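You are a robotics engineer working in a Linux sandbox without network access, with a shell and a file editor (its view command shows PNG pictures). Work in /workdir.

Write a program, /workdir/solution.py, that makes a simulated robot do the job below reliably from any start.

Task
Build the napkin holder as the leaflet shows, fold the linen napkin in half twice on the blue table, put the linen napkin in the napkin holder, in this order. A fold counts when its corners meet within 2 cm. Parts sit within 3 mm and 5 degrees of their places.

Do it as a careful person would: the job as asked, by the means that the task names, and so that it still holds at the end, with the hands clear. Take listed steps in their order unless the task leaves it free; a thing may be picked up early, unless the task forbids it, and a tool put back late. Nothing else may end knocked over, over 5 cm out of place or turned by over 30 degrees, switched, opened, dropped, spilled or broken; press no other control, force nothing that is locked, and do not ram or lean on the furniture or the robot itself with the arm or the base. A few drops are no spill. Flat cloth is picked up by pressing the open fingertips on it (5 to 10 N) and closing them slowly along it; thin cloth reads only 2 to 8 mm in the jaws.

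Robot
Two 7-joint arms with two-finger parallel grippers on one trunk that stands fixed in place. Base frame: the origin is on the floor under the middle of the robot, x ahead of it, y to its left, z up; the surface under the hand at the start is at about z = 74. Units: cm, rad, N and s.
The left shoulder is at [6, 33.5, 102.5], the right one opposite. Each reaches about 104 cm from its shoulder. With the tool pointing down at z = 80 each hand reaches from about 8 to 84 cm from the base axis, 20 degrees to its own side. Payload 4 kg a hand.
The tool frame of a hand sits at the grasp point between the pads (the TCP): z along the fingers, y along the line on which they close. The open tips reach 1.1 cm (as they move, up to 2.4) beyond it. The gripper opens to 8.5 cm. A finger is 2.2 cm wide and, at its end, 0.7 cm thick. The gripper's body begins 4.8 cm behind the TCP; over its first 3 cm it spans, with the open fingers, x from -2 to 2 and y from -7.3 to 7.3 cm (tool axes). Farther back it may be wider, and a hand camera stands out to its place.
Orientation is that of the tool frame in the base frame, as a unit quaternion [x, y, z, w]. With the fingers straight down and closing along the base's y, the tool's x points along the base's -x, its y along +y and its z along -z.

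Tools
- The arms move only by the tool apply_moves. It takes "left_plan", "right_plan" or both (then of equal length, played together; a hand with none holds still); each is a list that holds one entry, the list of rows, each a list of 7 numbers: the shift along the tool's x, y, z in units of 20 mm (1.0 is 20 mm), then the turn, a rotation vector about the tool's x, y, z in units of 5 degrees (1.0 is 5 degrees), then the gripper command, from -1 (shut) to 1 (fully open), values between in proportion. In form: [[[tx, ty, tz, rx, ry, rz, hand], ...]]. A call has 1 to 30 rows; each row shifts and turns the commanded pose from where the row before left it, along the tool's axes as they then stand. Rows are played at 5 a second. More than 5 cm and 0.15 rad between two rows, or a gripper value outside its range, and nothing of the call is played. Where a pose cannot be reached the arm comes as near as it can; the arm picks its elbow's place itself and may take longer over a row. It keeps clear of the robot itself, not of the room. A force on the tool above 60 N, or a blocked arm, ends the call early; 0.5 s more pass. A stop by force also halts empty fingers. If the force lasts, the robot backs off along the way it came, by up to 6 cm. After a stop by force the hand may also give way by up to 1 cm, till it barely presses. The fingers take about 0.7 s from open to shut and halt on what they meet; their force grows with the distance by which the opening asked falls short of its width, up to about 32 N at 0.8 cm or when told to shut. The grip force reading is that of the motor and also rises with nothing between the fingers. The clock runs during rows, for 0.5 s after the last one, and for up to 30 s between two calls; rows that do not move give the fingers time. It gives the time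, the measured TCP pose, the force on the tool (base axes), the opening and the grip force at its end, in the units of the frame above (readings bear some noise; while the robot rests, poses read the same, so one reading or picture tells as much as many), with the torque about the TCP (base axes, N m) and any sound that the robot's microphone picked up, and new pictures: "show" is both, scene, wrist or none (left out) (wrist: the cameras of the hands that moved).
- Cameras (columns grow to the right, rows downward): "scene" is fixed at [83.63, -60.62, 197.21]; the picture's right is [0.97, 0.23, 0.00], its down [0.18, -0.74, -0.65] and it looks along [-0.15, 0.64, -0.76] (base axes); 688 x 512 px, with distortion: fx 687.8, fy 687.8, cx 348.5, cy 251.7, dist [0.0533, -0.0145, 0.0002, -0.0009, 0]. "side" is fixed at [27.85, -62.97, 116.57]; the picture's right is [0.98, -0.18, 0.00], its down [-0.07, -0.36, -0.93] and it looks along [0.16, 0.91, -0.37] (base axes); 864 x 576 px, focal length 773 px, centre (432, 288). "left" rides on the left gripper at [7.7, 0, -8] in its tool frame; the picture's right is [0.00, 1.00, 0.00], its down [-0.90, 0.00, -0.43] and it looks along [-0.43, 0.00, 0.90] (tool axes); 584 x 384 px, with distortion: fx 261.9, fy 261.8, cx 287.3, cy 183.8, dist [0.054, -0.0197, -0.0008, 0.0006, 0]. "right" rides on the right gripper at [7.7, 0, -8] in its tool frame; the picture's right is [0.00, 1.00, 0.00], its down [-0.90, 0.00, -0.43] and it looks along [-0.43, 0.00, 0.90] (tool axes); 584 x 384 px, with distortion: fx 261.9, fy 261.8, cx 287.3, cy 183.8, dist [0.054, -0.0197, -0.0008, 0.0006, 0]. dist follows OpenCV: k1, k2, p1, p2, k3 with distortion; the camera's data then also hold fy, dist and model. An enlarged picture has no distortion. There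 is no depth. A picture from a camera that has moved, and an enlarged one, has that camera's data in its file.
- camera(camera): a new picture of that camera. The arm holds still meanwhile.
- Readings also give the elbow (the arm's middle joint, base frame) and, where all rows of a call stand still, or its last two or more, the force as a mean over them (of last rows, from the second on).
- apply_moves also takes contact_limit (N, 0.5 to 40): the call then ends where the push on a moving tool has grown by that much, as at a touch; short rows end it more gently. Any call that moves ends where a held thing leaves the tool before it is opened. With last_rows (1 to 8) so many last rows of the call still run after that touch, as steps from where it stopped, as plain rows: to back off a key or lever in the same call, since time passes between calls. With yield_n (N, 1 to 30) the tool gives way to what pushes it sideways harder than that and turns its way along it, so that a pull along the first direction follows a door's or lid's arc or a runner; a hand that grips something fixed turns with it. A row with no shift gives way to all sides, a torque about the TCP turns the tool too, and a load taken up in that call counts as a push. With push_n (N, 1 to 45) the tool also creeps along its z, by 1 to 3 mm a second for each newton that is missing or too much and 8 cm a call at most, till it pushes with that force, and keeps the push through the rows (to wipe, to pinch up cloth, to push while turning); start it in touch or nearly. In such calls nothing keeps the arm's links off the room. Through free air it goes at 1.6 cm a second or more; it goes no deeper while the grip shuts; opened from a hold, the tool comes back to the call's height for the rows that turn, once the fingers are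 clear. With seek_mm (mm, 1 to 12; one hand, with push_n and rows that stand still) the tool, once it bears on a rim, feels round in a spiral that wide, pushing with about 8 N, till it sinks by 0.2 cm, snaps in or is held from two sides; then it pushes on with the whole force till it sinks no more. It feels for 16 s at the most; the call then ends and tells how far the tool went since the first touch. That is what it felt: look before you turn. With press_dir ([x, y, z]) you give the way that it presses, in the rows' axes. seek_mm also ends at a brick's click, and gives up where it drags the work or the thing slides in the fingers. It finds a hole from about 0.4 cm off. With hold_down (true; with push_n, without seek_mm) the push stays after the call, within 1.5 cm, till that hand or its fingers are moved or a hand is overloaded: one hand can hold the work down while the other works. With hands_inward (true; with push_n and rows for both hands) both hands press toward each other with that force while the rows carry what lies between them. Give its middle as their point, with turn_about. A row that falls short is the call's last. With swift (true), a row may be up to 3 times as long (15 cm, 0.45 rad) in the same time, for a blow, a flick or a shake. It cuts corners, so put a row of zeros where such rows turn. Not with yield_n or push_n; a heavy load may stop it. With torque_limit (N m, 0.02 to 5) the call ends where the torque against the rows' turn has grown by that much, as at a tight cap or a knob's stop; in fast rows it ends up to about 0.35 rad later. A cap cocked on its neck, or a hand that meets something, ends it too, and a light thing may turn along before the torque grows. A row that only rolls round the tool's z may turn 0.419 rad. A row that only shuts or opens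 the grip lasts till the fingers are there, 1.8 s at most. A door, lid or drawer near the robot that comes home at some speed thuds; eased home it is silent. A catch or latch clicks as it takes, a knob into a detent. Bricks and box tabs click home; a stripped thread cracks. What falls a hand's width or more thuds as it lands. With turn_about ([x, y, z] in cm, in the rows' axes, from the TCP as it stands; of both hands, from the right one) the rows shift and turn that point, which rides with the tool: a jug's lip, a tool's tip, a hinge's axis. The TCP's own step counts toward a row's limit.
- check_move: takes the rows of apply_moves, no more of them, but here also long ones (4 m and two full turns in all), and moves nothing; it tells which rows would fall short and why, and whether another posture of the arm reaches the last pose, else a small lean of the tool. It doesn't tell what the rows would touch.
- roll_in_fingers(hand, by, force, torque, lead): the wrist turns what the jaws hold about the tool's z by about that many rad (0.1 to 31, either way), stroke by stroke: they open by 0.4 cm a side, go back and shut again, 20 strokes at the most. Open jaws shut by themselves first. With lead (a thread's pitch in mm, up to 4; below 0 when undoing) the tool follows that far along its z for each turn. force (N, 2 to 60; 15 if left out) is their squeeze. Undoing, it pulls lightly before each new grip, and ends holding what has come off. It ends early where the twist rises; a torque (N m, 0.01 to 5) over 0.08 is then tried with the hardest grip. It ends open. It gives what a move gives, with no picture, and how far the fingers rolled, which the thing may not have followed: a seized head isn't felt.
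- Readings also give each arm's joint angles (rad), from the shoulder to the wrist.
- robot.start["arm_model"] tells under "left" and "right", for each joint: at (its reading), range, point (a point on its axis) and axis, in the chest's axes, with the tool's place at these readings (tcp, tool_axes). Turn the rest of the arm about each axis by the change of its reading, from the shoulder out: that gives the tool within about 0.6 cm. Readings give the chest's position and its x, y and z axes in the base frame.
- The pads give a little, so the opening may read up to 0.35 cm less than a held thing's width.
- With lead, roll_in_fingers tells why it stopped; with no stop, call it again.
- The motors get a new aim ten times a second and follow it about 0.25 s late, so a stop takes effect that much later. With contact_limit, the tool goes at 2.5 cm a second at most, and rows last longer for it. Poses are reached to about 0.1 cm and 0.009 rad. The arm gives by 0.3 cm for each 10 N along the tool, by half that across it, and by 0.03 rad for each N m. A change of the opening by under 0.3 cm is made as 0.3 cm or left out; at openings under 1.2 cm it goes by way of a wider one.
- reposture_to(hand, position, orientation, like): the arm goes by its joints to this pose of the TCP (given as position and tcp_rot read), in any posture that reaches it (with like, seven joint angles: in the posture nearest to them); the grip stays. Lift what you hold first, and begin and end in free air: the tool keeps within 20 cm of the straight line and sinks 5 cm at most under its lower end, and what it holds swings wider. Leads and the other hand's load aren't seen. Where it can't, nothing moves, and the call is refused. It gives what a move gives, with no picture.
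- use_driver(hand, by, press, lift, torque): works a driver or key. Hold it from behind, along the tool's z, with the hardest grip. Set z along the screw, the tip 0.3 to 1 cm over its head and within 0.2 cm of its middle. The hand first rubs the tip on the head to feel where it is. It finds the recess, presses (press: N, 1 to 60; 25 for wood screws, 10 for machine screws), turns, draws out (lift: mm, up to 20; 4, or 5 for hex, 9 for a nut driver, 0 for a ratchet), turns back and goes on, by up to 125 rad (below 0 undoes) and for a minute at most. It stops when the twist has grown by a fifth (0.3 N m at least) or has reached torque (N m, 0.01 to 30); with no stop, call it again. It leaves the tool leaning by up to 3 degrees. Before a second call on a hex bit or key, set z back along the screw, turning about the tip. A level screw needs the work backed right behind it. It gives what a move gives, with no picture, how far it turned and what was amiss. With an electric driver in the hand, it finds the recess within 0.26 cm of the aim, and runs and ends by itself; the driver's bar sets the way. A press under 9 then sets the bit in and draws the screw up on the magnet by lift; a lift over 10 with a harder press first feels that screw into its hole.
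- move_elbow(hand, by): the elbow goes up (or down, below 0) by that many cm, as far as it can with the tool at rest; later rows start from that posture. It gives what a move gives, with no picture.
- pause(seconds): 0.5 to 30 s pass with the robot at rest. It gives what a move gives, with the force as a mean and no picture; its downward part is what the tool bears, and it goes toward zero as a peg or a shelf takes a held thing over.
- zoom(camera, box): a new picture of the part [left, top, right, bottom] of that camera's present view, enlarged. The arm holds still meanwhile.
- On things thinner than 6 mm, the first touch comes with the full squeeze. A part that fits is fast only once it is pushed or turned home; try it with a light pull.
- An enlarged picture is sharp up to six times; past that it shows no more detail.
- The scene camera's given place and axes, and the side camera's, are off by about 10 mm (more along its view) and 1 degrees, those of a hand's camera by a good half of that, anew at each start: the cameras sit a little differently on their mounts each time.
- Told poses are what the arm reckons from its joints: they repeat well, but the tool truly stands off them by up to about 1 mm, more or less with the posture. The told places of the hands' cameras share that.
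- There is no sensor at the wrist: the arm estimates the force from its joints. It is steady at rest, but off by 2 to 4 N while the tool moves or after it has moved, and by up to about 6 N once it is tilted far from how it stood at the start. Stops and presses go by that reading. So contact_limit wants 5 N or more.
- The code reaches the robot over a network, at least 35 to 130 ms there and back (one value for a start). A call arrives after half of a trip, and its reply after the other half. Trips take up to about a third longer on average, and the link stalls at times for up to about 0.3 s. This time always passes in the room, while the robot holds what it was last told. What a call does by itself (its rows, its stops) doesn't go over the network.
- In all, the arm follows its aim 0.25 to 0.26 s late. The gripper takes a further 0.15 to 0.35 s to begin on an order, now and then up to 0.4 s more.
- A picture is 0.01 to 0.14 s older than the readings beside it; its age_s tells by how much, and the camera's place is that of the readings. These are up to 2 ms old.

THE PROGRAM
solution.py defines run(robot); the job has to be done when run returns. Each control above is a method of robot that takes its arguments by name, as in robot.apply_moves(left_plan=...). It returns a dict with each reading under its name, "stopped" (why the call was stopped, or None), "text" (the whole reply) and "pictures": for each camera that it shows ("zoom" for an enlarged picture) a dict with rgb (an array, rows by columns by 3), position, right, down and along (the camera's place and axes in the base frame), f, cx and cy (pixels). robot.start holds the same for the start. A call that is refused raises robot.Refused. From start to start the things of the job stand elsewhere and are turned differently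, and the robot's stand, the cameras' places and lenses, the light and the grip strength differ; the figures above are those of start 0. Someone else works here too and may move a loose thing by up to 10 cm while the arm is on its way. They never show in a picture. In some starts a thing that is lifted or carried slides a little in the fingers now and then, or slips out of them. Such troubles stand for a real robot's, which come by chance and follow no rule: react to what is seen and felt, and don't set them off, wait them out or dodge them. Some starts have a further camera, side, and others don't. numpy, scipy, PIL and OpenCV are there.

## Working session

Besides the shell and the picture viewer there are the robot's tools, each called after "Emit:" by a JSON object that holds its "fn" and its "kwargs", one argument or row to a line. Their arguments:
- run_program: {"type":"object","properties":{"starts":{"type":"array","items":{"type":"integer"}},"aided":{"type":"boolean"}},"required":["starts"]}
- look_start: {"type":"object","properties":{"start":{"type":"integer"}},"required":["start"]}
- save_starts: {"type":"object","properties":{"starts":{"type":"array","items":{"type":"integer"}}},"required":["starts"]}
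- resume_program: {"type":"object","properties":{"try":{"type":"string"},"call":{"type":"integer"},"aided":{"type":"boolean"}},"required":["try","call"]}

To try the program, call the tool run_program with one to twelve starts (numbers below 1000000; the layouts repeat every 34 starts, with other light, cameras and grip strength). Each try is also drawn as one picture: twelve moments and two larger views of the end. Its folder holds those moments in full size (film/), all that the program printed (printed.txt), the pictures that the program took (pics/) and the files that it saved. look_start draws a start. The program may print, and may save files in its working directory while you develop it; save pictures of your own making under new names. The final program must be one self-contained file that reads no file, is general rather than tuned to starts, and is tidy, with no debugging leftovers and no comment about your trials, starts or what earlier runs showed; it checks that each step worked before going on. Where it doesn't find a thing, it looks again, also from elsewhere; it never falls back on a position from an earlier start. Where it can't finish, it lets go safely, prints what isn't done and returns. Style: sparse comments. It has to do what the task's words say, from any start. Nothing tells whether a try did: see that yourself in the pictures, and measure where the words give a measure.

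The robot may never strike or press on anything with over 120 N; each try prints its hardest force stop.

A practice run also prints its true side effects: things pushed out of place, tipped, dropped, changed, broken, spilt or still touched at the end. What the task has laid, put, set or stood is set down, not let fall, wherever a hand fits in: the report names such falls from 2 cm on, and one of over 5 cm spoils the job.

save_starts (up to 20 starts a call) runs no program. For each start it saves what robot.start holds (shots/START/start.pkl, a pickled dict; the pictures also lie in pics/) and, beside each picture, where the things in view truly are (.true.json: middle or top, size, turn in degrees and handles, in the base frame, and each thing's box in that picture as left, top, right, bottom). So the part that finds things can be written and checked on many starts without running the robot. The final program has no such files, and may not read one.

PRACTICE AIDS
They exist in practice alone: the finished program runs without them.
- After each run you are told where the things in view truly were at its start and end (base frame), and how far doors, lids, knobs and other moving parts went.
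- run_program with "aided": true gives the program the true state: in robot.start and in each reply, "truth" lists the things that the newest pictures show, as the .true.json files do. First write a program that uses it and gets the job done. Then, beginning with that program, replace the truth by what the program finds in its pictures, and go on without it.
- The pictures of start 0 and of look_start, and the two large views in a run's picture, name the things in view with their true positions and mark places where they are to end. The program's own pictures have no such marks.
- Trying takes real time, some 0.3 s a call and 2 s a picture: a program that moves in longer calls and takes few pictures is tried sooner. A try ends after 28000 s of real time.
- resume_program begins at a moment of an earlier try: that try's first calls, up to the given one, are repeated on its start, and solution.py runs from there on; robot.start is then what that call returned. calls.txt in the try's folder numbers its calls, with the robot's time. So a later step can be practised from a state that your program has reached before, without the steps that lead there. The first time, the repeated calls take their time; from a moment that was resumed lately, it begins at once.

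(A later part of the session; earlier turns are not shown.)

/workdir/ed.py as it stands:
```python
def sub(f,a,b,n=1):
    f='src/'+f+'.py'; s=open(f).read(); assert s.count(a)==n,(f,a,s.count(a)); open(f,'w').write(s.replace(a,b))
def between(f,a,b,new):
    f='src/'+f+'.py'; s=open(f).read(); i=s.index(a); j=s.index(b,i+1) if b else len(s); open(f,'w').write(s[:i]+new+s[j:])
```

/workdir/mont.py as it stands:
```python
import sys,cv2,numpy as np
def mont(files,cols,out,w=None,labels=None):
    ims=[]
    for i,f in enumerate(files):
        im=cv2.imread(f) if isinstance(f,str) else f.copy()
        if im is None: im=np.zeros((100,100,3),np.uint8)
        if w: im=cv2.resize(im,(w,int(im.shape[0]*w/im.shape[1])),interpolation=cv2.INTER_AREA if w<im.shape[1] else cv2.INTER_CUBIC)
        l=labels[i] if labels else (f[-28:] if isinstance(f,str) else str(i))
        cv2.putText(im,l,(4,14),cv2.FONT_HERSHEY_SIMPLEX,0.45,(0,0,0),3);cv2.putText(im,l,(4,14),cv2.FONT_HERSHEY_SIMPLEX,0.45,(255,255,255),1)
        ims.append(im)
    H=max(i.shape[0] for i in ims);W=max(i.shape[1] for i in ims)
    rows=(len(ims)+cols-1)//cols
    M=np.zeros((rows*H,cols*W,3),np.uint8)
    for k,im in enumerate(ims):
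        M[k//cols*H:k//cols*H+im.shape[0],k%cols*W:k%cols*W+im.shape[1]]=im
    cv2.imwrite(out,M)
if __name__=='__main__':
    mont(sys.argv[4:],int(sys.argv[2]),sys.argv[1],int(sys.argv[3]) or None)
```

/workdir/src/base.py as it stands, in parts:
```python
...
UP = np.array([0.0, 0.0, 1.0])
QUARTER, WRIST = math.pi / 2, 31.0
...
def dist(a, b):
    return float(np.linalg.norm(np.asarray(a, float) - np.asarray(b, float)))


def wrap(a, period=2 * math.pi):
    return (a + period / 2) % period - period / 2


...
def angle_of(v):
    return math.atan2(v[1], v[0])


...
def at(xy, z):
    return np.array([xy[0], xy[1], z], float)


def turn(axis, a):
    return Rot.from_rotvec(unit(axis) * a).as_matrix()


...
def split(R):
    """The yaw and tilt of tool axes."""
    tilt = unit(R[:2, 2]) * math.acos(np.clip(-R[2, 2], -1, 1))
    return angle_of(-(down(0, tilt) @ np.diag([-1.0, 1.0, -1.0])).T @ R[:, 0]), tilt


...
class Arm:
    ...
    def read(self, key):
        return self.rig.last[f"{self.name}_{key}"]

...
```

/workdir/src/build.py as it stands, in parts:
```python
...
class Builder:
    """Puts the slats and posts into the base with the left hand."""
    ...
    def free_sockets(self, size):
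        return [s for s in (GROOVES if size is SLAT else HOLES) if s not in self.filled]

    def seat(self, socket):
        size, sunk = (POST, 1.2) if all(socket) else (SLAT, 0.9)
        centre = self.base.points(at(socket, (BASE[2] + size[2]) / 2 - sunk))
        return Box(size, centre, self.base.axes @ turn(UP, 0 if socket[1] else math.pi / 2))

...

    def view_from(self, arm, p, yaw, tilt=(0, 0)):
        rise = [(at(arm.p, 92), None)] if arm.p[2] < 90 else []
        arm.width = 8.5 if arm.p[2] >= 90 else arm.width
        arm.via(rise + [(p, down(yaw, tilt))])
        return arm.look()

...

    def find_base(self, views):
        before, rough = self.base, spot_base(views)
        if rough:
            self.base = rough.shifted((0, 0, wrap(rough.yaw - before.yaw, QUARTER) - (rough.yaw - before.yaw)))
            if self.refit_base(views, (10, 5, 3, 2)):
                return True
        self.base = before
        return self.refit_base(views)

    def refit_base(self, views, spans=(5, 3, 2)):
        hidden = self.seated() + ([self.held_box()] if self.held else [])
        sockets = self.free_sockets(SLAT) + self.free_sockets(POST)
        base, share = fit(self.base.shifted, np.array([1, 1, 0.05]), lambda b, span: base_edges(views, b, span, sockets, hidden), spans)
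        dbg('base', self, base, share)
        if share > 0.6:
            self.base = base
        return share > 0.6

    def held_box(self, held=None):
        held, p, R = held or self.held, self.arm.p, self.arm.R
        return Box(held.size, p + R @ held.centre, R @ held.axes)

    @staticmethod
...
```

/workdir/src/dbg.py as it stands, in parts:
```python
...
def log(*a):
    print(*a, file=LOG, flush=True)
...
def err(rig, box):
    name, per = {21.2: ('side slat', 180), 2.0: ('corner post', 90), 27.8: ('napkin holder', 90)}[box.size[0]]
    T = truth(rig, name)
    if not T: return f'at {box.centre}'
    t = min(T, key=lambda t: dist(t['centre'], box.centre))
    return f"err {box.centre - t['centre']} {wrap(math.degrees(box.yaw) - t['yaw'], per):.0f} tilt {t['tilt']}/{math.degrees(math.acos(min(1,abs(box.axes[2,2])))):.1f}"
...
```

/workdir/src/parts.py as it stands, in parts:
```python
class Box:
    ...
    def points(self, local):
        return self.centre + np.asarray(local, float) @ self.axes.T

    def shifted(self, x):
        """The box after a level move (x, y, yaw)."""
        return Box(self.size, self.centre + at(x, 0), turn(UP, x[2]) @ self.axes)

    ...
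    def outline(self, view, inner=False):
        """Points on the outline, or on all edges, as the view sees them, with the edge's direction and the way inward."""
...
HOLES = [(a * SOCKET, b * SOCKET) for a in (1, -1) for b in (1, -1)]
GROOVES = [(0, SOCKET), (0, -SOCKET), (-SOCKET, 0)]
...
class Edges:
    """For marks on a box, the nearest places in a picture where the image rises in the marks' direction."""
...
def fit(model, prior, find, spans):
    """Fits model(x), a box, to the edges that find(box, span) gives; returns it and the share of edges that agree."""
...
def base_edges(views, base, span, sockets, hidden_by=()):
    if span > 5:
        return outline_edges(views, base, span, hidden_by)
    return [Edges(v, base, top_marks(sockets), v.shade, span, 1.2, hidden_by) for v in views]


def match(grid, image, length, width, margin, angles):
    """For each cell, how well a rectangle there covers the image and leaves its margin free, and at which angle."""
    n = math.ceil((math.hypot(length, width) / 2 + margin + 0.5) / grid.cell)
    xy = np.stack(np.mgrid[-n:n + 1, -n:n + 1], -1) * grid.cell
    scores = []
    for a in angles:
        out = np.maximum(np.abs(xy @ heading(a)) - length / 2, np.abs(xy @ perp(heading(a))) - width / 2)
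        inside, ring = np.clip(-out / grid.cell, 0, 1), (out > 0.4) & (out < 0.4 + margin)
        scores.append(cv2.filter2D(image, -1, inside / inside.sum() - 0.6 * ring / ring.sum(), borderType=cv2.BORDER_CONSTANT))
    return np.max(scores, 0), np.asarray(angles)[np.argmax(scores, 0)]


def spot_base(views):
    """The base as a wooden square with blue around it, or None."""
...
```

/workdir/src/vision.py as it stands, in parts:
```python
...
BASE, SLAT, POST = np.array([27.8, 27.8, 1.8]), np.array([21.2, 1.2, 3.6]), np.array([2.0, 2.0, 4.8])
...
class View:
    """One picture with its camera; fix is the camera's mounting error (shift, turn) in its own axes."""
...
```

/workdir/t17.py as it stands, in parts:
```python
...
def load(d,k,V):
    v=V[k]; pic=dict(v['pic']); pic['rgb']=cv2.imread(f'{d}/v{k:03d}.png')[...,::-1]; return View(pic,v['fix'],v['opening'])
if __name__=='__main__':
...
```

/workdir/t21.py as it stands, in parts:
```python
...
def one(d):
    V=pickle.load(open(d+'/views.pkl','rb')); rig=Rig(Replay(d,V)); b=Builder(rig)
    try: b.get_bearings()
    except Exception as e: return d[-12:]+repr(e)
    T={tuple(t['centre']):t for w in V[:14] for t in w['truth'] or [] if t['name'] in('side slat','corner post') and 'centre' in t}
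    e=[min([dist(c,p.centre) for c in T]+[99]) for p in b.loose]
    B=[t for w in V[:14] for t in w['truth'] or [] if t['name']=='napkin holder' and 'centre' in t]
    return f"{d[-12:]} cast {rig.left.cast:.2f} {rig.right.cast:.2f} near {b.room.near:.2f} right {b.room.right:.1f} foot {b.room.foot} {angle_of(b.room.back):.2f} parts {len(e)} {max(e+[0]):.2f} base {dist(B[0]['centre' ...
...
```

```bash
cd /workdir && for s in 105 107 110 112 116 118 121 125; do echo == $s; grep -E 'took|stowed|mishap|corner|F[12] ' runs/060_start$s/log.txt | grep -v -E 'combed|hung' | sed -E 's/ +/ /g' | cut -c1-230 | tail -12; done
```

```text
== 105
[604s c322 v57] seen area 0.450 M [50.89 32.03] a -0.02 size 32.08 18.18 hidden 91 F1 near [-0.7 -0.4 3.8] far [-0.3 0.7 0.5] z [76. 72.2 74.1 74.6]
[604s c322 v57] corner [30.7 41.03] [66.2 40.61] 17.55 3.73
[621s c327 v58] took w 0.21 0.21 tips [31.55 38.86 75.09] [31.5 25.64 75.15] K [[32.3,40.4,75.7],[31.6,40.4,75.7],[66.4,40.1,74.1],[66.1,40.8,74.6]] top 76.3
[629s c330 v59] took w 0.21 0.21 tips [65.86 38.67 74.97] [64.72 25.57 75.62] K [[64.9,40.1,76.0],[66.2,39.9,75.9],[66.6,40.3,74.1],[66.2,41.0,74.3]] top 77.4
[636s c334 v60] took w 0.21 3.2 tips [65.85 38.75 75. ] [59.62 19.54 87.36] K [[64.9,40.1,76.0],[66.2,40.0,76.0],[66.6,40.3,74.1],[66.2,41.0,74.4]] top 76.0
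[646s c338 v61] seen area 0.255 M [57.88 31.79] a 0.02 size 18.10 18.46 hidden 0 F2 max 1.3 x [-0.5 0.1 0.4 0. ] y [ 0. -0.3 -0.2 0.4] z [74.5 75.4 74.1 74.6] top 75.4
[669s c349 v63] seen area 0.163 M [40.82 31.96] a 0.01 size 11.86 18.03 hidden 92 F2 max 1.1 x [-0.5 0. 0.4 0. ] y [ 0.1 -0.2 -0.2 0.5] z [74.4 75.1 74.1 74.4] top 75.1
[669s c349 v63] corner [28.63 40.56] [46.13 40.79] 17.33 5.81
[686s c354 v64] took w 0.36 0.36 tips [31.6 37.72 75.18] [31.48 25.98 75.21] K [[45.9,40.6,74.4],[46.3,40.4,75.1],[46.7,40.3,74.1],[46.4,41.0,74.4]] top 76.8
[690s c356 v65] took w 0.36 0.31 tips [37.54 37.82 96.78] [37.76 26.26 97.31] K [[37.0,40.3,82.1],[38.9,40.3,82.3],[35.4,40.5,82.0],[36.4,40.8,81.6]] top 99.4
[698s c359 v66] took w 0.36 0.29 tips [61.98 12.91 77.48] [62.75 2.02 77.54] K [[47.5,15.8,75.9],[47.7,15.9,75.9],[47.3,15.7,77.0],[47.1,16.0,75.9]] top 81.0
[712s c365 v67] stowed area 0.247 size 18.22 17.97 off [-0.13 0.85] out 9.8 F2 max 1.1 x [ 0.1 0.3 -0.1 -0.2] y [-0. 0.1 -0.1 0.2] z [75.9 75.9 76.9 75.9] top 77.1
== 107
[442s c240 v43] seen area 0.451 M [50.72 34.65] a 0.02 size 32.05 18.59 hidden 94 F1 near [-0.6 0.6 0.3] far [-0.9 -0.1 1.5] z [71.6 71.3 74.1 75.6]
[442s c240 v43] corner [30.09 43.12] [65.59 43.53] 17.85 4.37
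[459s c245 v44] took w 0.22 0.22 tips [31.55 41.07 75.17] [31.59 27.39 75.21] K [[30.9,42.8,75.9],[30.9,42.2,75.6],[65.9,43.4,74.1],[65.0,43.3,75.6]] top 76.0
[467s c248 v45] took w 0.22 0.22 tips [64.7 41.43 74.95] [64.25 28.18 75.65] K [[65.0,42.9,76.0],[65.5,42.4,75.7],[66.0,43.5,74.1],[65.4,43.7,74.4]] top 77.0
[474s c252 v46] took w 0.22 3.2 tips [64.69 41.43 74.97] [59.22 22.2 87.5 ] K [[65.0,42.9,76.0],[65.5,42.4,75.7],[66.0,43.5,74.1],[65.4,43.7,74.4]] top 77.0
[485s c256 v47] seen area 0.251 M [57.55 34.59] a 0.03 size 18.04 18.53 hidden 0 F2 max 1.1 x [-0.3 -0.1 0.6 -0. ] y [ 0.1 -0.3 0. 0.1] z [74.7 74.8 74.1 74.7] top 77.0
[507s c267 v49] seen area 0.164 M [40.78 34.65] a 0.00 size 11.85 18.19 hidden 92 F2 max 1.1 x [-0.2 -0.2 0.6 -0. ] y [ 0.1 -0.2 0. 0.1] z [74.7 74.8 74.1 74.7] top 75.0
[507s c267 v49] corner [28.52 43.5 ] [45.96 43.5 ] 17.42 5.94
[525s c272 v50] took w 0.4 0.29 tips [31.58 40.48 75.06] [31.62 28.92 75.24] K [[45.6,43.8,74.7],[45.7,43.4,74.8],[46.4,43.7,74.1],[45.9,43.8,74.6]] top 77.0
[528s c274 v51] took w 0.36 0.29 tips [37.44 40.93 96.76] [37.45 29.14 96.86] K [[37.8,42.7,82.5],[38.4,42.2,82.7],[35.9,43.6,82.2],[37.9,43.1,82.4]] top 99.7
[537s c277 v52] took w 0.4 0.29 tips [60.02 12.51 77.46] [60.1 1.64 77.54] K [[47.9,15.0,75.9],[48.5,14.6,75.9],[45.8,16.3,76.1],[45.7,16.0,75.9]] top 80.6
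[552s c283 v53] stowed area 0.252 size 18.04 18.71 off [-0.79 -0.22] out 10.4 F2 max 3.3 x [ 0.9 1.5 -1.2 -1.3] y [-0.5 -1. 0.8 0.6] z [75.9 75.9 76.1 75.9] top 78.5
== 110
[924s c449 v95] corner [25.48 46.01] [60.97 45.41] 17.85 4.08
[942s c454 v96] took w 0.15 0.19 tips [26.63 43.92 75.2 ] [26.62 30.28 75.19] K [[26.0,45.6,75.9],[27.5,45.3,71.2],[61.1,45.5,74.1],[60.6,45.6,74.6]] top 76.1
[950s c457 v97] took w 0.15 0.19 tips [60.37 43.39 75. ] [59.02 29.97 75.62] K [[60.8,44.8,76.1],[49.7,41.9,75.2],[60.9,45.8,74.1],[60.7,45.8,74.7]] top 77.1
[957s c461 v98] took w 0.15 3.19 tips [60.33 43.37 74.98] [53.9 24.09 87.5 ] K [[60.8,44.8,76.0],[49.4,42.0,75.4],[60.9,45.8,74.1],[60.7,45.8,74.7]] top 76.0
[966s c465 v99] seen area 0.261 M [52.64 36.55] a 0.02 size 18.24 18.86 hidden 0 F2 max 12.2 x [ 3.1 -8.7 2.8 2.7] y [ 0.3 -2.7 1.1 1.1] z [74.3 75.4 74.1 74.4] top 75.9
[989s c476 v101] seen area 0.164 M [35.82 36.6 ] a 0.03 size 11.91 18.44 hidden 93 F2 max 12.3 x [ 3.1 -8.8 2.9 2.7] y [ 0.4 -2.7 1.1 1.2] z [74.3 74.7 74.1 74.4] top 76.0
[989s c476 v101] corner [23.37 45.22] [41. 45.67] 17.85 6.19
[1007s c481 v102] took w 0.27 0.15 tips [26.71 42.29 75.1 ] [26.54 30.24 75.32] K [[41.3,45.1,74.3],[30.3,41.9,75.5],[41.1,45.8,74.1],[41.0,45.9,74.4]] top 77.1
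[1011s c483 v103] took w 0.27 0.15 tips [32.2 42.26 96.54] [32.31 30.74 97.15] K [[32.9,44.2,80.7],[34.2,44.3,82.1],[26.4,47.0,81.9],[28.2,47.4,82.5]] top 98.1
[1019s c486 v104] took w 0.3 0.15 tips [50.69 13.06 77.61] [51.48 1.28 77.59] K [[35.9,14.9,75.9],[36.9,14.8,75.8],[35.0,18.1,78.7],[36.9,18.3,78.2]] top 80.6
[1033s c492 v105] stowed area 0.277 size 20.19 20.62 off [-3. 1.14] out 13.2 F2 max 4.8 x [-0.3 0.7 -1.1 0.8] y [-1.7 -1.8 1.6 1.8] z [75.9 75.8 78.6 78.1] top 78.6
[1033s c492 v105] mishap the napkin does not lie folded in the holder w 3.15 8.47
== 112
[594s c321 v65] seen area 0.441 M [45.68 33.55] a 0.01 size 31.79 18.20 hidden 92 F1 near [0.5 0.4 0.3] far [ 0.7 -0.1 0. ] z [72.7 72.4 74.1 74.1]
[594s c321 v65] corner [25.16 42.15] [60.66 42.15] 17.7 4.17
[611s c326 v66] took w 0.2 0.16 tips [26.37 40.06 75.2 ] [26.43 26.54 75.21] K [[26.5,42.1,76.0],[25.8,41.8,75.8],[60.8,42.5,74.1],[61.5,42.4,74.1]] top 76.1
[619s c329 v67] took w 0.2 0.16 tips [59.87 40.04 74.98] [59.05 26.91 75.48] K [[59.5,41.9,76.2],[60.8,41.6,76.1],[61.0,42.5,74.1],[61.7,42.3,74.1]] top 76.2
[625s c333 v68] took w 0.2 3.2 tips [59.86 40.05 74.98] [54.1 21.04 87.4 ] K [[59.4,41.9,76.2],[60.7,41.6,76.1],[61.0,42.5,74.1],[61.7,42.3,74.1]] top 76.2
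[635s c337 v69] seen area 0.258 M [52.45 33.53] a 0.00 size 18.45 18.64 hidden 0 F2 max 2.0 x [-0.9 -0.4 0.3 1.1] y [ 0. 0. 0. -0.2] z [74.2 74.2 74.1 74.1] top 76.0
[657s c348 v71] seen area 0.164 M [35.87 33.52] a 0.00 size 12.00 17.96 hidden 92 F2 max 2.1 x [-0.9 -0.7 0.4 1.2] y [ 0.1 0.1 -0. -0.1] z [74.2 74.2 74.1 74.1] top 75.2
[657s c348 v71] corner [23.56 42.15] [41.41 42.15] 17.4 5.76
[674s c353 v72] took w 1.21 0.32 tips [26.45 39.34 75.11] [26.5 27.53 75.13] K [[40.3,42.4,74.2],[40.5,42.4,74.3],[41.5,42.3,74.1],[42.3,42.1,74.1]] top 77.2
[677s c355 v73] took w 0.43 0.32 tips [32.64 39.47 96.84] [32.6 27.68 97.21] K [[32.6,41.9,82.2],[32.7,42.2,82.6],[30.6,41.8,80.0],[31.9,42.8,80.1]] top 98.8
[686s c358 v74] took w 0.36 0.36 tips [55.05 11.96 77.47] [55.19 0.9 77.4 ] K [[41.1,15.6,76.0],[41.5,16.1,76.0],[38.9,15.6,76.1],[38.9,16.6,76.0]] top 80.4
[699s c364 v75] stowed area 0.266 size 19.16 18.28 off [-1.23 1.15] out 11.0 F2 max 2.6 x [ 1. 1.4 -1.2 -1.2] y [-0.4 0.1 -0.4 0.6] z [76. 76. 76.1 76. ] top 77.2
== 116
[900s c457 v84] seen area 0.437 M [45.9 39.35] a 0.00 size 31.50 18.00 hidden 91 F1 near [-1.9 0.2 0.4] far [-0.8 0.3 0.5] z [71.5 71.1 74.1 74.6]
[900s c457 v84] corner [25.23 48.15] [60.73 48.15] 17.55 4.22
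[917s c462 v85] took w 0.16 0.2 tips [26.55 45.98 75.12] [26.53 32.75 75.21] K [[25.8,47.9,75.9],[27.8,47.9,71.1],[61.2,48.1,74.1],[60.4,48.4,74.6]] top 76.1
[925s c465 v86] took w 0.16 0.2 tips [59.92 46. 74.99] [59.23 33.2 75.74] K [[60.7,47.6,76.3],[45.8,35.3,74.7],[61.3,48.1,74.1],[60.6,48.5,74.7]] top 76.9
[932s c469 v87] took w 0.16 3.2 tips [59.92 46. 75.01] [54.19 27.22 87.49] K [[60.7,47.7,76.3],[45.8,35.3,74.7],[61.3,48.1,74.1],[60.5,48.5,74.7]] top 76.6
[941s c473 v88] seen area 0.253 M [52.45 39.51] a 0.01 size 18.23 18.46 hidden 0 F1 near [15.3 12.7 -0.1] far [-0.7 0.4 0.4] z [74.7 74.8 74.1 74.5]
[963s c484 v90] seen area 0.157 M [35.93 39.36] a 0.00 size 11.55 17.98 hidden 90 F2 max 19.7 x [ 3.8 -11. 4. 3.3] y [ 3. -9.6 3.1 3.5] z [74.6 72.7 74.1 74.5] top 76.7
[963s c484 v90] corner [23.46 48. ] [41.1 48.15] 17.1 5.99
[980s c489 v91] took w 0.76 0.52 tips [26.6 45.29 75.16] [26.59 33.65 75.14] K [[41.4,48.0,74.6],[26.1,36.1,75.5],[41.5,48.1,74.1],[40.8,48.5,74.5]] top 76.8
[983s c491 v92] took w 0.4 0.28 tips [32.43 45.24 96.62] [32.42 33.96 96.98] K [[33.7,47.9,81.8],[32.4,37.9,90.3],[32.2,47.5,80.3],[32.9,48.2,81.9]] top 98.8
[992s c494 v93] took w 0.4 0.28 tips [56.27 17.29 77.53] [56.81 6.67 77.56] K [[41.9,20.5,75.9],[51.6,9.8,75.8],[40.2,20.4,76.1],[42.1,21.0,75.9]] top 80.6
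[1005s c500 v94] stowed area 0.258 size 19.20 18.15 off [-1.22 1.12] out 10.7 F2 max 15.6 x [-2.1 7.7 -3.8 -1.9] y [ 2.6 -8.1 2.5 3.1] z [75.9 75.9 76.1 75.9] top 78.0
== 118
[589s c301 v60] seen area 0.442 M [45.75 34.17] a 0.02 size 31.60 18.27 hidden 91 F1 near [-1. 0.2 1.3] far [-0.2 -0.2 0.1] z [72.6 71.3 74.1 74.2]
[589s c301 v60] corner [25.44 42.48] [60.94 43.1 ] 17.69 4.18
[607s c306 v61] took w 0.2 0.2 tips [26.77 40.35 75.17] [26.77 26.94 75.15] K [[26.5,42.4,76.0],[25.9,41.9,75.7],[61.0,43.3,74.1],[60.8,43.1,74.2]] top 76.3
[615s c309 v62] took w 0.2 0.23 tips [60.34 41.08 75.09] [59.91 28.09 75.72] K [[60.3,43.0,76.3],[61.5,42.6,76.0],[61.1,43.3,74.1],[61.0,43.1,74.2]] top 77.5
[622s c313 v63] took w 0.2 3.25 tips [60.26 41.32 75.04] [55.07 21.69 87.26] K [[60.2,43.2,76.3],[61.4,42.8,76.0],[61.1,43.3,74.1],[61.0,43.2,74.2]] top 76.3
[633s c317 v64] seen area 0.258 M [52.97 34.14] a 0.05 size 18.32 18.82 hidden 0 F2 max 1.4 x [-0.4 0.3 0.1 0. ] y [ 0.3 -0.2 0. -0.1] z [74.2 75.3 74.1 74.2] top 75.6
[657s c328 v66] seen area 0.160 M [35.89 34.29] a 0.03 size 11.91 18.05 hidden 90 F2 max 1.1 x [-0.2 0. 0.1 0. ] y [ 0.2 -0.1 0. -0.1] z [74.2 75.2 74.1 74.2] top 75.2
[657s c328 v66] corner [23.18 42.39] [40.89 43.17] 17.12 6.44
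[676s c333 v67] took w 1.19 0.32 tips [26.72 39.57 75.11] [26.75 28.07 75.17] K [[40.5,43.4,74.2],[40.8,43.1,75.2],[40.9,43.2,74.1],[40.9,43.0,74.2]] top 77.3
[679s c335 v68] took w 1.04 0.32 tips [32.27 39.7 96.21] [32.05 28.34 96.96] K [[32.2,41.9,82.0],[33.5,41.4,81.7],[30.8,41.1,80.5],[31.6,40.2,80.2]] top 99.7
[688s c338 v69] took w 0.99 0.32 tips [52.84 10.5 77.44] [52.62 -0.55 77.4 ] K [[38.5,14.5,76.4],[38.3,14.3,75.9],[37.4,13.4,76.3],[37.0,12.8,76.3]] top 80.4
[701s c344 v70] stowed area 0.255 size 18.14 19.20 off [-1.37 0.04] out 10.9 F2 max 2.3 x [ 0.7 0.5 -0.4 -0.9] y [ 0.8 0.6 -0.4 -0.9] z [76.2 75.9 76.3 76.3] top 77.5
== 121
[496s c278 v63] seen area 0.508 M [49.53 35.74] a 0.00 size 36.15 18.46 hidden 0 F1 near [0.1 0.1 0.4] far [-0.5 0. 0.1] z [74.5 74.1 74.1 74.2]
[510s c285 v64] seen area 0.432 M [45.79 35.7 ] a -0.01 size 31.39 17.95 hidden 91 F1 near [-0.7 0.1 0.5] far [-0.5 0. 0.1] z [71.9 71.4 74.1 74.2]
[510s c285 v64] corner [25.46 44.55] [60.96 44.22] 17.47 3.98
[527s c290 v65] took w 0.21 0.21 tips [26.48 42.42 75.26] [26.53 29.27 75.24] K [[26.3,44.2,76.0],[26.1,44.1,75.9],[61.2,44.4,74.1],[60.7,44.4,74.2]] top 76.5
[535s c293 v66] took w 0.21 0.21 tips [60.46 42.08 75.08] [59.37 29.32 75.69] K [[60.4,43.7,76.2],[61.0,43.5,76.2],[61.2,44.5,74.1],[60.7,44.5,74.2]] top 77.6
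[542s c297 v67] took w 0.21 3.18 tips [60.45 42.12 75.14] [54.21 23.45 87.49] K [[60.4,43.7,76.3],[61.0,43.5,76.2],[61.2,44.5,74.1],[60.7,44.5,74.2]] top 76.3
[552s c301 v68] seen area 0.255 M [52.65 35.19] a 0.00 size 18.04 18.58 hidden 0 F2 max 1.3 x [-0.1 0.3 0.1 -0.4] y [-0.1 -0.5 0.4 0.3] z [75.1 75. 74.1 74.2] top 75.9
[574s c312 v70] seen area 0.160 M [35.86 35.16] a 0.01 size 11.55 18.04 hidden 91 F2 max 1.0 x [ 0. 0.2 0.1 -0.4] y [-0.1 -0.5 0.3 0.3] z [74.2 74.3 74.1 74.2] top 75.4
[574s c312 v70] corner [23.62 43.88] [41.07 43.97] 17.55 5.82
[593s c317 v71] took w 0.38 0.32 tips [26.59 41.09 75.19] [26.61 29.11 75.24] K [[41.3,43.9,74.2],[41.4,43.6,74.3],[41.3,44.3,74.1],[40.8,44.3,74.2]] top 77.1
[596s c319 v72] took w 0.38 0.32 tips [32.59 41.21 96.79] [32.66 29.39 97.19] K [[33.3,44.0,81.8],[33.4,43.9,82.2],[31.7,44.9,82.4],[31.9,44.5,82.4]] top 99.6
[600s c320 v72] mishap a call was refused: row 1 steps farther than a row can; nothing moved w 0.38 0.32
== 125
[513s c261 v46] seen area 0.435 M [50.6 33.9] a 0.02 size 31.64 18.24 hidden 92 F1 near [-1.2 -0.2 0.8] far [-0.3 0.4 0. ] z [71.9 71.1 74.1 74.1]
[513s c261 v46] corner [29.9 42.15] [65.39 42.96] 17.4 4.51
[532s c266 v47] took w 0.19 0.19 tips [31.57 40.09 75.12] [31.47 26.88 75.16] K [[31.7,41.3,75.6],[31.5,41.3,75.6],[65.7,42.7,74.1],[65.4,43.1,74.1]] top 76.3
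[540s c269 v48] took w 0.19 0.19 tips [64.39 40.87 75.05] [64.29 28.13 75.66] K [[64.0,41.9,75.8],[64.7,41.9,75.8],[65.5,43.0,74.1],[65.2,43.3,74.1]] top 77.5
[547s c273 v49] took w 0.19 3.19 tips [64.37 40.88 75.06] [59.42 22.04 87.47] K [[63.9,41.9,75.8],[64.7,41.9,75.8],[65.5,43.0,74.1],[65.2,43.3,74.1]] top 75.9
[557s c277 v50] seen area 0.258 M [57.59 33.51] a 0.10 size 18.08 18.86 hidden 0 F2 max 1.4 x [-0.4 -0.3 0.5 0.2] y [-0.3 -0.4 0.2 0.6] z [74.3 74.9 74.1 74.1] top 75.5
[579s c288 v52] seen area 0.163 M [40.44 33.78] a 0.08 size 12.42 18.30 hidden 93 F2 max 1.5 x [-0.3 -0.5 0.6 0.3] y [-0.4 -0.4 0.2 0.5] z [74.3 74.9 74.1 74.1] top 74.9
[579s c288 v52] corner [27.88 41.78] [45.3 43.08] 17.56 6.54
[596s c293 v53] took w 0.43 0.28 tips [31.51 38.85 75.18] [31.49 27.16 75.37] K [[44.2,42.4,74.3],[44.1,42.3,74.9],[45.0,43.0,74.1],[44.7,43.3,74.1]] top 77.4
[600s c295 v54] took w 0.37 0.28 tips [36.84 39.05 96.07] [36.88 27.3 97.62] K [[36.9,40.4,82.3],[38.6,40.4,83.1],[35.5,39.0,79.7],[35.8,39.0,79.5]] top 99.7
[608s c298 v55] took w 0.37 0.31 tips [56.88 10.13 77.49] [57. -1.16 77.35] K [[43.2,13.4,76.2],[43.8,13.8,75.9],[41.5,11.1,76.3],[40.6,11.6,76.1]] top 80.3
[622s c304 v56] stowed area 0.257 size 18.96 19.50 off [-0.59 0.12] out 11.2 F2 max 4.0 x [ 0.9 1.6 -0.9 -1.7] y [ 1. 1.3 -1.3 -0.9] z [76.2 75.9 76.2 76.1] top 77.6
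```

```bash
cd /workdir && grep -h TEXT runs/060_start{105,121,129,133,110}/log.txt | cut -c1-330 | sed -E 's/ +/ /g' | awk 'NR%2==1' | head -14; grep -h 'pinched' runs/060_start*/log.txt | grep -oE 'w [0-9.]+' | sort | uniq -c | head -30
```

```text
 TEXT right hand out of reach, approached as far as the arm can: row 7 (row 7: joint 4 at its end (1 is at the shoulder); short by 3.7 cm and 0.035 rad) [-0.29 0.43 0.46 1.3 -0.19 1.45 -2.41] [ 0.79 1.21 0.04 0.02 -0.04 1.91 2.17] [ 46.7 59.01 105.54] [54.34 16.23 96.98] ['circle:648', 'view_from:642', 'via:165', '
 TEXT right hand out of reach, approached as far as the arm can: row 6 (row 6: joint 4 at its end (1 is at the shoulder); short by 0.8 cm and 0.052 rad) [-0.29 0.43 0.46 1.3 -0.19 1.45 -2.41] [ 0.79 1.19 0.64 0.02 -0.58 1.91 -0.52] [ 46.7 59.01 105.55] [56.76 14.66 97.48] ['circle:648', 'view_from:642', 'via:165', '
 TEXT right hand out of reach, approached as far as the arm can: row 4 (row 4: the arm would meet the other arm; short by 1.6 cm and 0.07 rad) [-0.71 0.72 -0.62 1.39 0.79 0.98 -0.14] [ 1.37 1.26 -0.18 0.67 1.45 0.33 -2.53] [61.54 61.01 93.14] [28.07 61.36 92.45] ['fold_and_stow:1696', 'fold_once:1530', 'carry:1264', 'm
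 TEXT right hand out of reach, approached as far as the arm can: row 1 (row 1: the arm would meet the other arm; short by 1.0 cm and 0.0 rad) [-0.48 0.64 -0.31 1.49 0.57 0.83 -0.09] [ 1.36 1.15 -0.13 0.73 0.79 0.47 -1.93] [61. 56.95 91.9 ] [28.61 56.22 91.84] ['run:1754', 'work:1743', 'put_down:1654', 'move:197']
 TEXT right hand out of reach, approached as far as the arm can: row 3 (row 3: joint 4 at its end (1 is at the shoulder); short by 0.9 cm and 0.052 rad) [ 0.06 0.32 0.65 1.53 -0.2 1.35 -2.53] [ 0.85 1.23 -0.7 0.05 0.72 1.92 -0.48] [ 45.24 49.8 104.43] [50.72 18.06 96.04] ['circle:648', 'view_from:642', 'via:165', '
 TEXT left hand out of reach, approached as far as the arm can: row 5 (row 5: joint 4 at its end (1 is at the shoulder); short by 0.2 cm and 0.0 rad) [-1.09 1.35 -1.51 2.53 1.49 1.36 -1.42] [ 0.4 0.72 -0.87 1.21 0.53 1.44 -0.26] [28.24 39.27 75.23] [42.12 6.3 99.94] ['fold_and_stow:1701', 'fold_twice:1616', 'take_en
 TEXT left hand out of reach, approached as far as the arm can: row 5 (row 5: joint 4 at its end (1 is at the shoulder); short by 0.2 cm and 0.0 rad) [-1.1 1.33 -1.49 2.53 1.49 1.33 -1.39] [ 0.4 0.72 -0.87 1.2 0.53 1.44 -0.26] [28.12 39.55 75.22] [ 42.15 6.32 100.03] ['fold_and_stow:1701', 'fold_twice:1616', 'take
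 TEXT left hand out of reach, approached as far as the arm can: row 5 (row 5: joint 4 at its end (1 is at the shoulder); short by 0.2 cm and 0.0 rad) [-1.09 1.35 -1.51 2.53 1.5 1.36 -1.43] [ 0.41 0.72 -0.87 1.19 0.53 1.46 -0.26] [28.19 39.43 75.23] [ 42.15 6.31 100.08] ['fold_and_stow:1701', 'fold_twice:1616', 'take
      2 w 0.0
      1 w 0.11
     11 w 0.15
     11 w 0.16
      3 w 0.17
     11 w 0.18
     16 w 0.19
     37 w 0.2
     17 w 0.21
      2 w 0.22
      1 w 0.23
      3 w 0.24
      1 w 0.25
      3 w 0.29
      1 w 0.3
      2 w 0.32
      1 w 0.37
      1 w 0.48
      2 w 0.53
      2 w 0.56
      1 w 0.63
      3 w 0.66
      1 w 0.68
      3 w 0.72
      3 w 0.73
      2 w 0.76
      2 w 0.77
      1 w 0.83
      3 w 0.84
      2 w 0.88
```

```bash
cd /workdir && grep -h TEXT runs/060_start121/log.txt | cut -c1-420 | sed -E 's/ +/ /g'; grep -h -B1 -A1 TEXT runs/060_start129/log.txt | cut -c1-400 | sed -E 's/ +/ /g' | head -12; grep -h TEXT runs/0[45]*/log.txt runs/060*/log.txt | sed -E 's/\[.*//; s/[0-9.]+/N/g' | sort | uniq -c | sort -rn | head -12; grep lane runs/060_start121/log.txt
```

```text
 TEXT right hand out of reach, approached as far as the arm can: row 13 (row 13: joint 4 at its end (1 is at the shoulder); short by 1.0 cm and 0.0 rad) [-1.17 0.8 -1.46 2.37 -0.19 0.57 -1.49] [-0.68 0.65 -1.61 2.53 -0.59 -0.14 1.38] [27.95 14.38 96.17] [26.11 -1.12 97.44] ['fold_and_stow:1708', 'lay_in:1640', 'carry:1264', 'move:197']
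[425s c233 v43] hung w 0.2 0.2 F1 near [0. 3. 0.4] far [0.6 1.6 0.2] z [80.6 80.2 80.2 80.4]
 TEXT right hand out of reach, approached as far as the arm can: row 4 (row 4: the arm would meet the other arm; short by 1.6 cm and 0.07 rad) [-0.71 0.72 -0.62 1.39 0.79 0.98 -0.14] [ 1.37 1.26 -0.18 0.67 1.45 0.33 -2.53] [61.54 61.01 93.14] [28.07 61.36 92.45] ['fold_and_stow:1696', 'fold_once:1530', 'carry:1264', 'move:197']
[431s c234 v43] mishap the napkin was not carried as planned w 0.2 0.2
--
[690s c357 v66] hung w 0.2 0.2 F1 near [-1.2 5.4 -0.1] far [-0.2 0.3 0. ] z [80.3 80.4 80.2 80.2]
 TEXT left hand out of reach, approached as far as the arm can: row 7 (row 7: the arm would meet the other arm; short by 1.0 cm and 0.0 rad) | right hand out of reach, approached as far as the arm can: row 7 (row 7: the arm would meet the other arm; short by 0.9 cm and 0.035 rad) [-0.48 0.63 -0.3 1.49 0.57 0.84 -0.09] [ 1.39 1.15 -0.06 0.75 0.73 0.44 -1.93] [60.93 56.92 91.91] [28.02 56
[693s c358 v66] mishap the napkin was not carried as planned w 0.2 0.2
 TEXT right hand out of reach, approached as far as the arm can: row 1 (row 1: the arm would meet the other arm; short by 1.0 cm and 0.0 rad) [-0.48 0.64 -0.31 1.49 0.57 0.83 -0.09] [ 1.36 1.15 -0.13 0.73 0.79 0.47 -1.93] [61. 56.95 91.9 ] [28.61 56.22 91.84] ['run:1754', 'work:1743', 'put_down:1654', 'move:197']
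[708s c366 v67] base 1.00 err [-0.07 -0.07 0. ] 1 tilt 0/0.0
     60    TEXT right hand out of reach, approached as far as the arm can: row N (row N: joint N at its end (N is at the shoulder); short by N cm and N rad) 
     26    TEXT left hand out of reach, approached as far as the arm can: row N (row N: joint N at its end (N is at the shoulder); short by N cm and N rad) 
      9    TEXT right hand out of reach, approached as far as the arm can: row N (row N: the arm would meet the other arm; short by N cm and N rad) 
      2    TEXT left hand out of reach, approached as far as the arm can: row N (row N: joint N, N at its end (N is at the shoulder); short by N cm and N rad) 
      1    TEXT left hand out of reach, approached as far as the arm can: row N (row N: the arm would meet the other arm; short by N cm and N rad) | right hand out of reach, approached as far as the arm can: row N (row N: the arm would meet the other arm; short by N cm and N rad) 
      1    TEXT left hand out of reach, approached as far as the arm can: row N (row N: the arm would meet the other arm; short by N cm and N rad) 
lane 24.507455825805664 29.444444444444482 [44.51  3.94 74.9 ] -0.13 Fri Dec 25 21:53:12 2026
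lane 24.667423248291016 29.444444444444482 [44.4   4.08 74.9 ] -0.13 Fri Dec 25 22:10:00 2026
lane 24.63788604736328 29.444444444444482 [44.39  4.05 74.9 ] -0.13 Fri Dec 25 22:14:10 2026
```

```bash
cd /workdir && cp -r src src_bak_061 && for s in 105 107 110 112 114 116 118 121 125 129 133; do echo == $s $(awk '/press/{n++} n>=7' runs/060_start$s/log.txt | grep -E '\] base' | sed -E 's/\[[0-9]+s c[0-9]+ //; s/ tilt.*//; s/ +/ /g; s/\] base//; s/err//' | tr '\n' ';' | cut -c1-420); done; python3 - <<'E'
import pickle,numpy as np
R=pickle.load(open('/workdir/rooms.pkl','rb'))
for d,(rd,T) in R.items(): print(d.split('start')[1],round(rd['near'],1),np.round(rd['foot'],1),np.round(rd['back'],2),round(rd['right'],1),T['centre'][:2],T['yaw'],end=' | ')
E
```

```text
== 105 v28 0.93 [-0.03 -1.1 0. ] 0;v29 0.59 [ 0.03 -2.2 0. ] -0;v29 1.00 [-0.12 2.61 0. ] -0;v30 0.61 [ 0.05 -2.55 0. ] 0;v62 1.00 [0.09 0.28 0. ] 0;v67 0.92 [-0.02 0.29 0. ] 0;
== 107 v28 1.00 [ 0.32 -0.18 0. ] -0;v29 1.00 [-0. -0.16 0. ] -0;v48 1.00 [ 0.02 -0.08 0. ] -0;v53 1.00 [ 0.02 -0.09 0. ] -0;
== 110 v44 1.00 [ 0.1 -0.4 0. ] -0;v62 1.00 [-0.03 0.11 0. ] -0;v75 1.00 [-0.04 0.12 0. ] -0;v85 1.00 [-0.02 0.06 0. ] -0;v100 1.00 [-0.03 0.08 0. ] -1;v105 1.00 [-0.04 0.07 0. ] -0;
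== 112 v49 0.78 [ 0.07 -0.67 0. ] -0;v70 1.00 [ 0.18 -0.17 0. ] -0;v75 1.00 [ 0.15 -0.12 0. ] -0;
== 114 v38 1.00 [ 0.06 -0.29 0. ] 0;
== 116 v28 0.64 [ 0.11 -1.6 0. ] 0;v65 1.00 [-0.02 0.03 0. ] -0;v76 1.00 [-0. -0. 0.] -0;v89 1.00 [-0.04 0.08 0. ] -0;v94 1.00 [-0.08 0.06 0. ] -0;
== 118 v30 0.00 [0.1 2. 0. ] 2;v30 0.00 [1.59 4.13 0. ] -17;v31 0.93 [-0.59 0.04 0. ] 0;v65 0.92 [ 0.12 -0.12 0. ] 0;v70 1.00 [ 0.07 -0.14 0. ] 0;
== 121 v47 1.00 [ 0.01 -0.06 0. ] -0;v69 0.93 [-0.1 0.08 0. ] -0;v73 0.92 [-0.11 0.05 0. ] -0;
== 125 v28 0.73 [0.74 0.03 0. ] -0;v51 0.86 [0.2 0.01 0. ] -0;v56 0.79 [-0.09 0.04 0. ] -1;
== 129 v44 1.00 [-0.05 0.03 0. ] 1;v67 1.00 [-0.07 -0.07 0. ] 1;
== 133 v38 0.74 [-0.1 -1.8 0. ] 0;v49 1.00 [-0.18 0.1 0. ] 0;v52 1.00 [-0.03 -0.07 0. ] 0;v70 1.00 [-0.14 0.11 0. ] 0;
0 35.0 [73.4 45.8] [1.   0.08] -9.7 [56.6, 6.3] -6.0 | 13 34.4 [78.8 45.5] [ 0.99 -0.16] -9.4 [53.2, 15.9] 3.0 | 15 35.0 [79.1 32.9] [0.99 0.12] -9.4 [53.0, 14.7] 140.0 | 16 29.9 [70.4 52.4] [ 1.   -0.02] -9.4 [49.5, 8.9] 158.0 | 19 29.9 [73.1 38.3] [1.   0.04] -9.4 [47.9, 11.1] 51.0 | 20 35.0 [79.4 31.1] [0.99 0.16] -14.5 [55.2, 9.0] -80.0 | 25 35.0 [75.8 43.1] [ 1.   -0.04] -9.4 [52.5, 7.8] 92.0 | 27 24.8 [68.  44.6] [1.   0.06] -4.6 [43.5, 12.9] -117.0 | 3 35.0 [78.5 32.3] [0.99 0.16] -9.4 [55.9, 12.4] -78.0 | 33 35.0 [78.5 42.5] [ 1.  -0.1] -14.5 [53.6, 3.5] 15.0 | 8 29.9 [73.1 47.9] [1.  0.1] -9.4 [45.4, 16.2] -85.0 | 9 35.0 [75.8 52.4] [1. 0.] -4.3 [51.3, 14.3] -86.0 | 0 35.0 [73.4 45.8] [1.   0.08] -9.7 [56.6, 6.3] -6.0 | 13 34.7 [79.1 45.8] [ 0.99 -0.16] -9.4 [53.1, 7.3] 0.0 | 15 35.0 [79.1 32.9] [0.99 0.12] -9.4 [53.7, 12.3] 138.0 | 16 29.9 [70.4 52.1] [ 1.   -0.02] -9.4 [49.5, 8.9] 158.0 | 19 29.9 [73.1 38.3] [1.   0.04] -9.4 [48.0, 11.2] 50.0 | 20 35.0 [79.4 31.1] [0.99 0.16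] -14.5 [54.4, 3.8] -88.0 | 23 34.7 [77.6 41. ] [ 0.99 -0.12] -9.4 [53.8, 10.8] -34.0 | 25 34.7 [76.1 43.1] [ 1.   -0.04] -9.4 [52.5, 6.8] 91.0 | 3 35.0 [78.5 32.3] [0.99 0.16] -9.4 [55.6, 9.0] -83.0 | 33 35.0 [78.5 42.5] [ 1.  -0.1] -14.5 [53.6, 3.5] 15.0 | 61 25.1 [68.3 44.3] [1.   0.04] -4.6 [43.7, 13.1] -118.0 | 7 34.1 [77.3 49.4] [0.98 0.18] -5.2 [54.8, 13.5] 81.0 | 
```

```bash
cd /workdir && python3 mont.py v/m.png 3 480 runs/060_start105/v028.png runs/060_start105/v029.png runs/060_start116/v028.png runs/060_start118/v030.png runs/060_start133/v038.png runs/060_start125/v056.png
```

```text
(no output)
```

View /workdir/v/m.png

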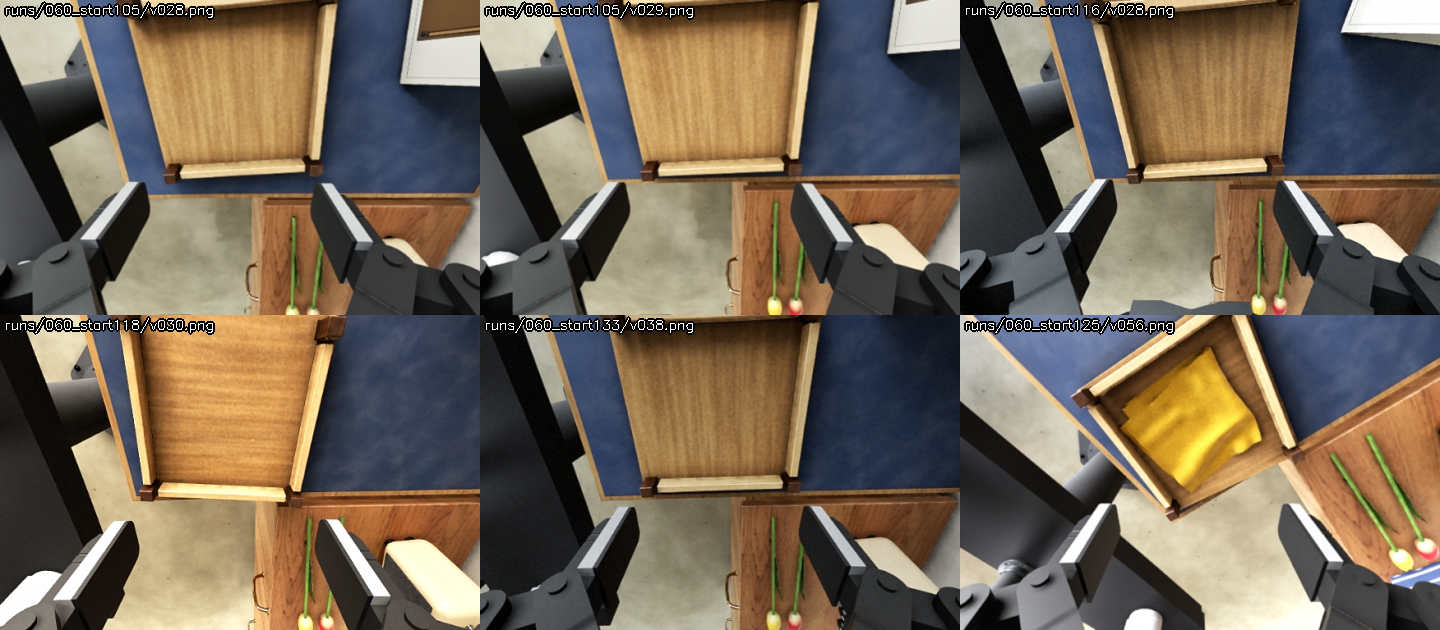

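```bash
cd /workdir && python3 - <<'E'
from ed import *
sub('parts','''def match(grid''','''def holder_edges(views, base, parts, span):
    """The edges of the complete holder, as marks on its base: first its outline alone, then the tops of its parts too."""
    edges = []
    for v, box in itertools.product(views, [base] + parts):
        others = [o for o in [base] + parts if o is not box]
        fine = span <= 5 and box is not base
        marks = box.outline(v, fine) @ box.axes.T @ base.axes + np.outer((1, 0, 0), (box.centre - base.centre) @ base.axes)
        if fine:
            edges.append(Edges(v, base, marks[marks[:, 0, 2] > BASE[2] + 1], v.colour, span, 0.7))
        else:
            edges.append(Edges(v, base, marks, v.tint, span, 5, others))
    return edges


def match(grid''')
between('build','    def seat(self','    def view_from','''    def seat(self, socket, base=None):
        base = base or self.base
        size, sunk = (POST, 1.2) if all(socket) else (SLAT, 0.9)
        return Box(size, base.points(at(socket, (BASE[2] + size[2]) / 2 - sunk)), base.axes @ turn(UP, 0 if socket[1] else QUARTER))

    def seated(self, base=None):
        return [self.seat(s, base) for s in self.filled]

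''')
between('build','    def find_base(self','    def held_box','''    def find_base(self, views):
        before, rough = self.base, spot_base(views)
        if rough:
            self.base = rough.shifted((0, 0, wrap(rough.yaw - before.yaw, QUARTER) - (rough.yaw - before.yaw)))
            if self.refit_base(views, (18, 10, 5, 3, 2)):
                return True
        self.base = before
        return self.refit_base(views, (10, 5, 3, 2))

    def refit_base(self, views, spans=(5, 3, 2)):
        hidden = self.seated() + ([self.held_box()] if self.held else [])
        sockets = self.free_sockets(SLAT) + self.free_sockets(POST)

        def edges(base, span):
            return base_edges(views, base, span, sockets, hidden) if sockets else holder_edges(views, base, self.seated(base), span)
        base, share = fit(self.base.shifted, np.array([1, 1, 0.05]), edges, spans)
        dbg('base', self, base, share)
        if share > 0.6:
            self.base = base
        return share > 0.6

''')
E
cat > t22.py <<'E'
import sys,pickle,re
exec(''.join(open(f'src/{f}.py').read() for f in 'base vision parts stray build cloth'.split()))
np.set_printoptions(precision=2,suppress=True,linewidth=200)
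S=[]
def dbg(tag,self,*a):
    if tag=='base': S.append(a[1])
def load(d,k,V):
    v=V[k]; pic=dict(v['pic']); pic['rgb']=cv2.imread(f'{d}/v{k:03d}.png')[...,::-1]; return View(pic,v['fix'],v['opening'],v.get('cast') or 0)
rng=np.random.default_rng(0)
for s in sys.argv[2:]:
    d=f'runs/{sys.argv[1]}_start{s}'; V=pickle.load(open(d+'/views.pkl','rb')); L=open(d+'/log.txt').read().split('\n'); n=0; ks=[]
    for l in L:
        n+=' press ' in l
        m=re.match(r'\[\d+s c\d+ v(\d+)\] base',l)
        if m and n>=7 and int(m[1]) not in ks: ks.append(int(m[1]))
    st=[v['state'] for v in V if 'state' in v][-1]['base']; yaw0=angle_of(st['axes'][:,0]); o=[]
    for k in ks:
        T=[t for t in V[k]['truth'] if t['name']=='napkin holder' and 'centre' in t][0]; v=load(d,k,V)
        sl=[t['centre'] for t in V[k]['truth'] if t['name']=='side slat' and 'centre' in t]
        yaw=math.radians(T['yaw']); yaw+=round((yaw0-yaw)/QUARTER)*QUARTER
        tb=Box(BASE,T['centre'],turn(UP,yaw)); b=Builder.__new__(Builder); b.filled=GROOVES+HOLES; b.held=None
        b.base=tb.shifted(rng.normal(size=3)*(1.5,1.5,0.05)); S.clear(); ok=b.find_base([v]); r=spot_base([v])
        o.append(f"v{k} {'r%.1f'%dist(r.centre,tb.centre) if r else 'r-'} {'/'.join('%.2f'%x for x in S)} {(b.base.centre-tb.centre)[:2]} {math.degrees(wrap(b.base.yaw-yaw)):.0f}")
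    print(s,re.sub(' +',' ',' ; '.join(o)))
E
OMP_NUM_THREADS=1 python3 t22.py 060 105 107 110 112 114 116 118 121 125 129 133
```

```text
105 v28 r1.1 0.92 [-0.02 -0.06] 0 ; v29 r2.2 0.90 [-0.03 0.14] -0 ; v30 r2.4 0.94 [0.02 0.21] 0 ; v62 r0.4 0.89 [0.09 0.21] 0 ; v67 r0.4 0.91 [0. 0.24] 0
107 v28 r0.7 0.92 [-0.02 -0.01] 0 ; v29 r0.2 0.91 [0. 0.03] -0 ; v48 r0.2 0.97 [-0. -0.03] -0 ; v53 r0.2 0.95 [-0. -0.03] -0
110 v44 r0.7 0.90 [0.11 0.1 ] -0 ; v62 r0.6 0.94 [0.07 0.04] -0 ; v75 r0.6 0.95 [0.05 0.06] -0 ; v85 r0.6 0.96 [ 0.08 -0.01] -0 ; v100 r0.6 0.95 [0.07 0.02] -0 ; v105 r0.6 0.93 [0.06 0.01] -0
112 v49 r1.7 0.95 [0.01 0.03] -0 ; v70 r0.5 0.93 [ 0.12 -0.22] -0 ; v75 r0.5 0.91 [ 0.04 -0.16] -0
114 v38 r0.4 0.95 [ 0.03 -0.01] 0
116 v28 r1.6 0.96 [ 0.01 -0.02] -0 ; v65 r0.1 0.82 [-0.05 -0.02] -0 ; v76 r0.3 0.81 [-0.02 -0.03] -0 ; v89 r0.1 0.82 [-0.06 0.04] -0 ; v94 r0.1 0.83 [-0.12 0.04] -0
118 v30 r2.0 0.47/0.51 [ 1.51 -0.93] 5 ; v31 r0.3 0.90 [ 0.01 -0.07] 0 ; v65 r0.4 0.89 [ 0.06 -0.2 ] 0 ; v70 r0.4 0.89 [ 0.02 -0.22] 0
121 v47 r0.4 0.95 [-0.04 -0.09] -0 ; v69 r0.5 0.87 [-0.13 0.03] -1 ; v73 r0.5 0.85 [-0.15 0. ] -0
125 v28 r0.8 0.89 [0.04 0.11] -0 ; v51 r0.2 0.94 [ 0.14 -0.04] -0 ; v56 r0.2 0.93 [ 0.16 -0.03] -0
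129 v44 r0.3 0.90 [-0.06 -0.02] 0 ; v67 r0.3 0.83 [-0.12 -0.07] 1
133 v38 r1.8 0.91 [-0.08 -0.02] 0 ; v49 r0.3 0.89 [-0.19 0.09] 0 ; v52 r0.3 0.90 [-0.07 -0.07] 0 ; v70 r0.3 0.89 [-0.17 0.1 ] 0
```

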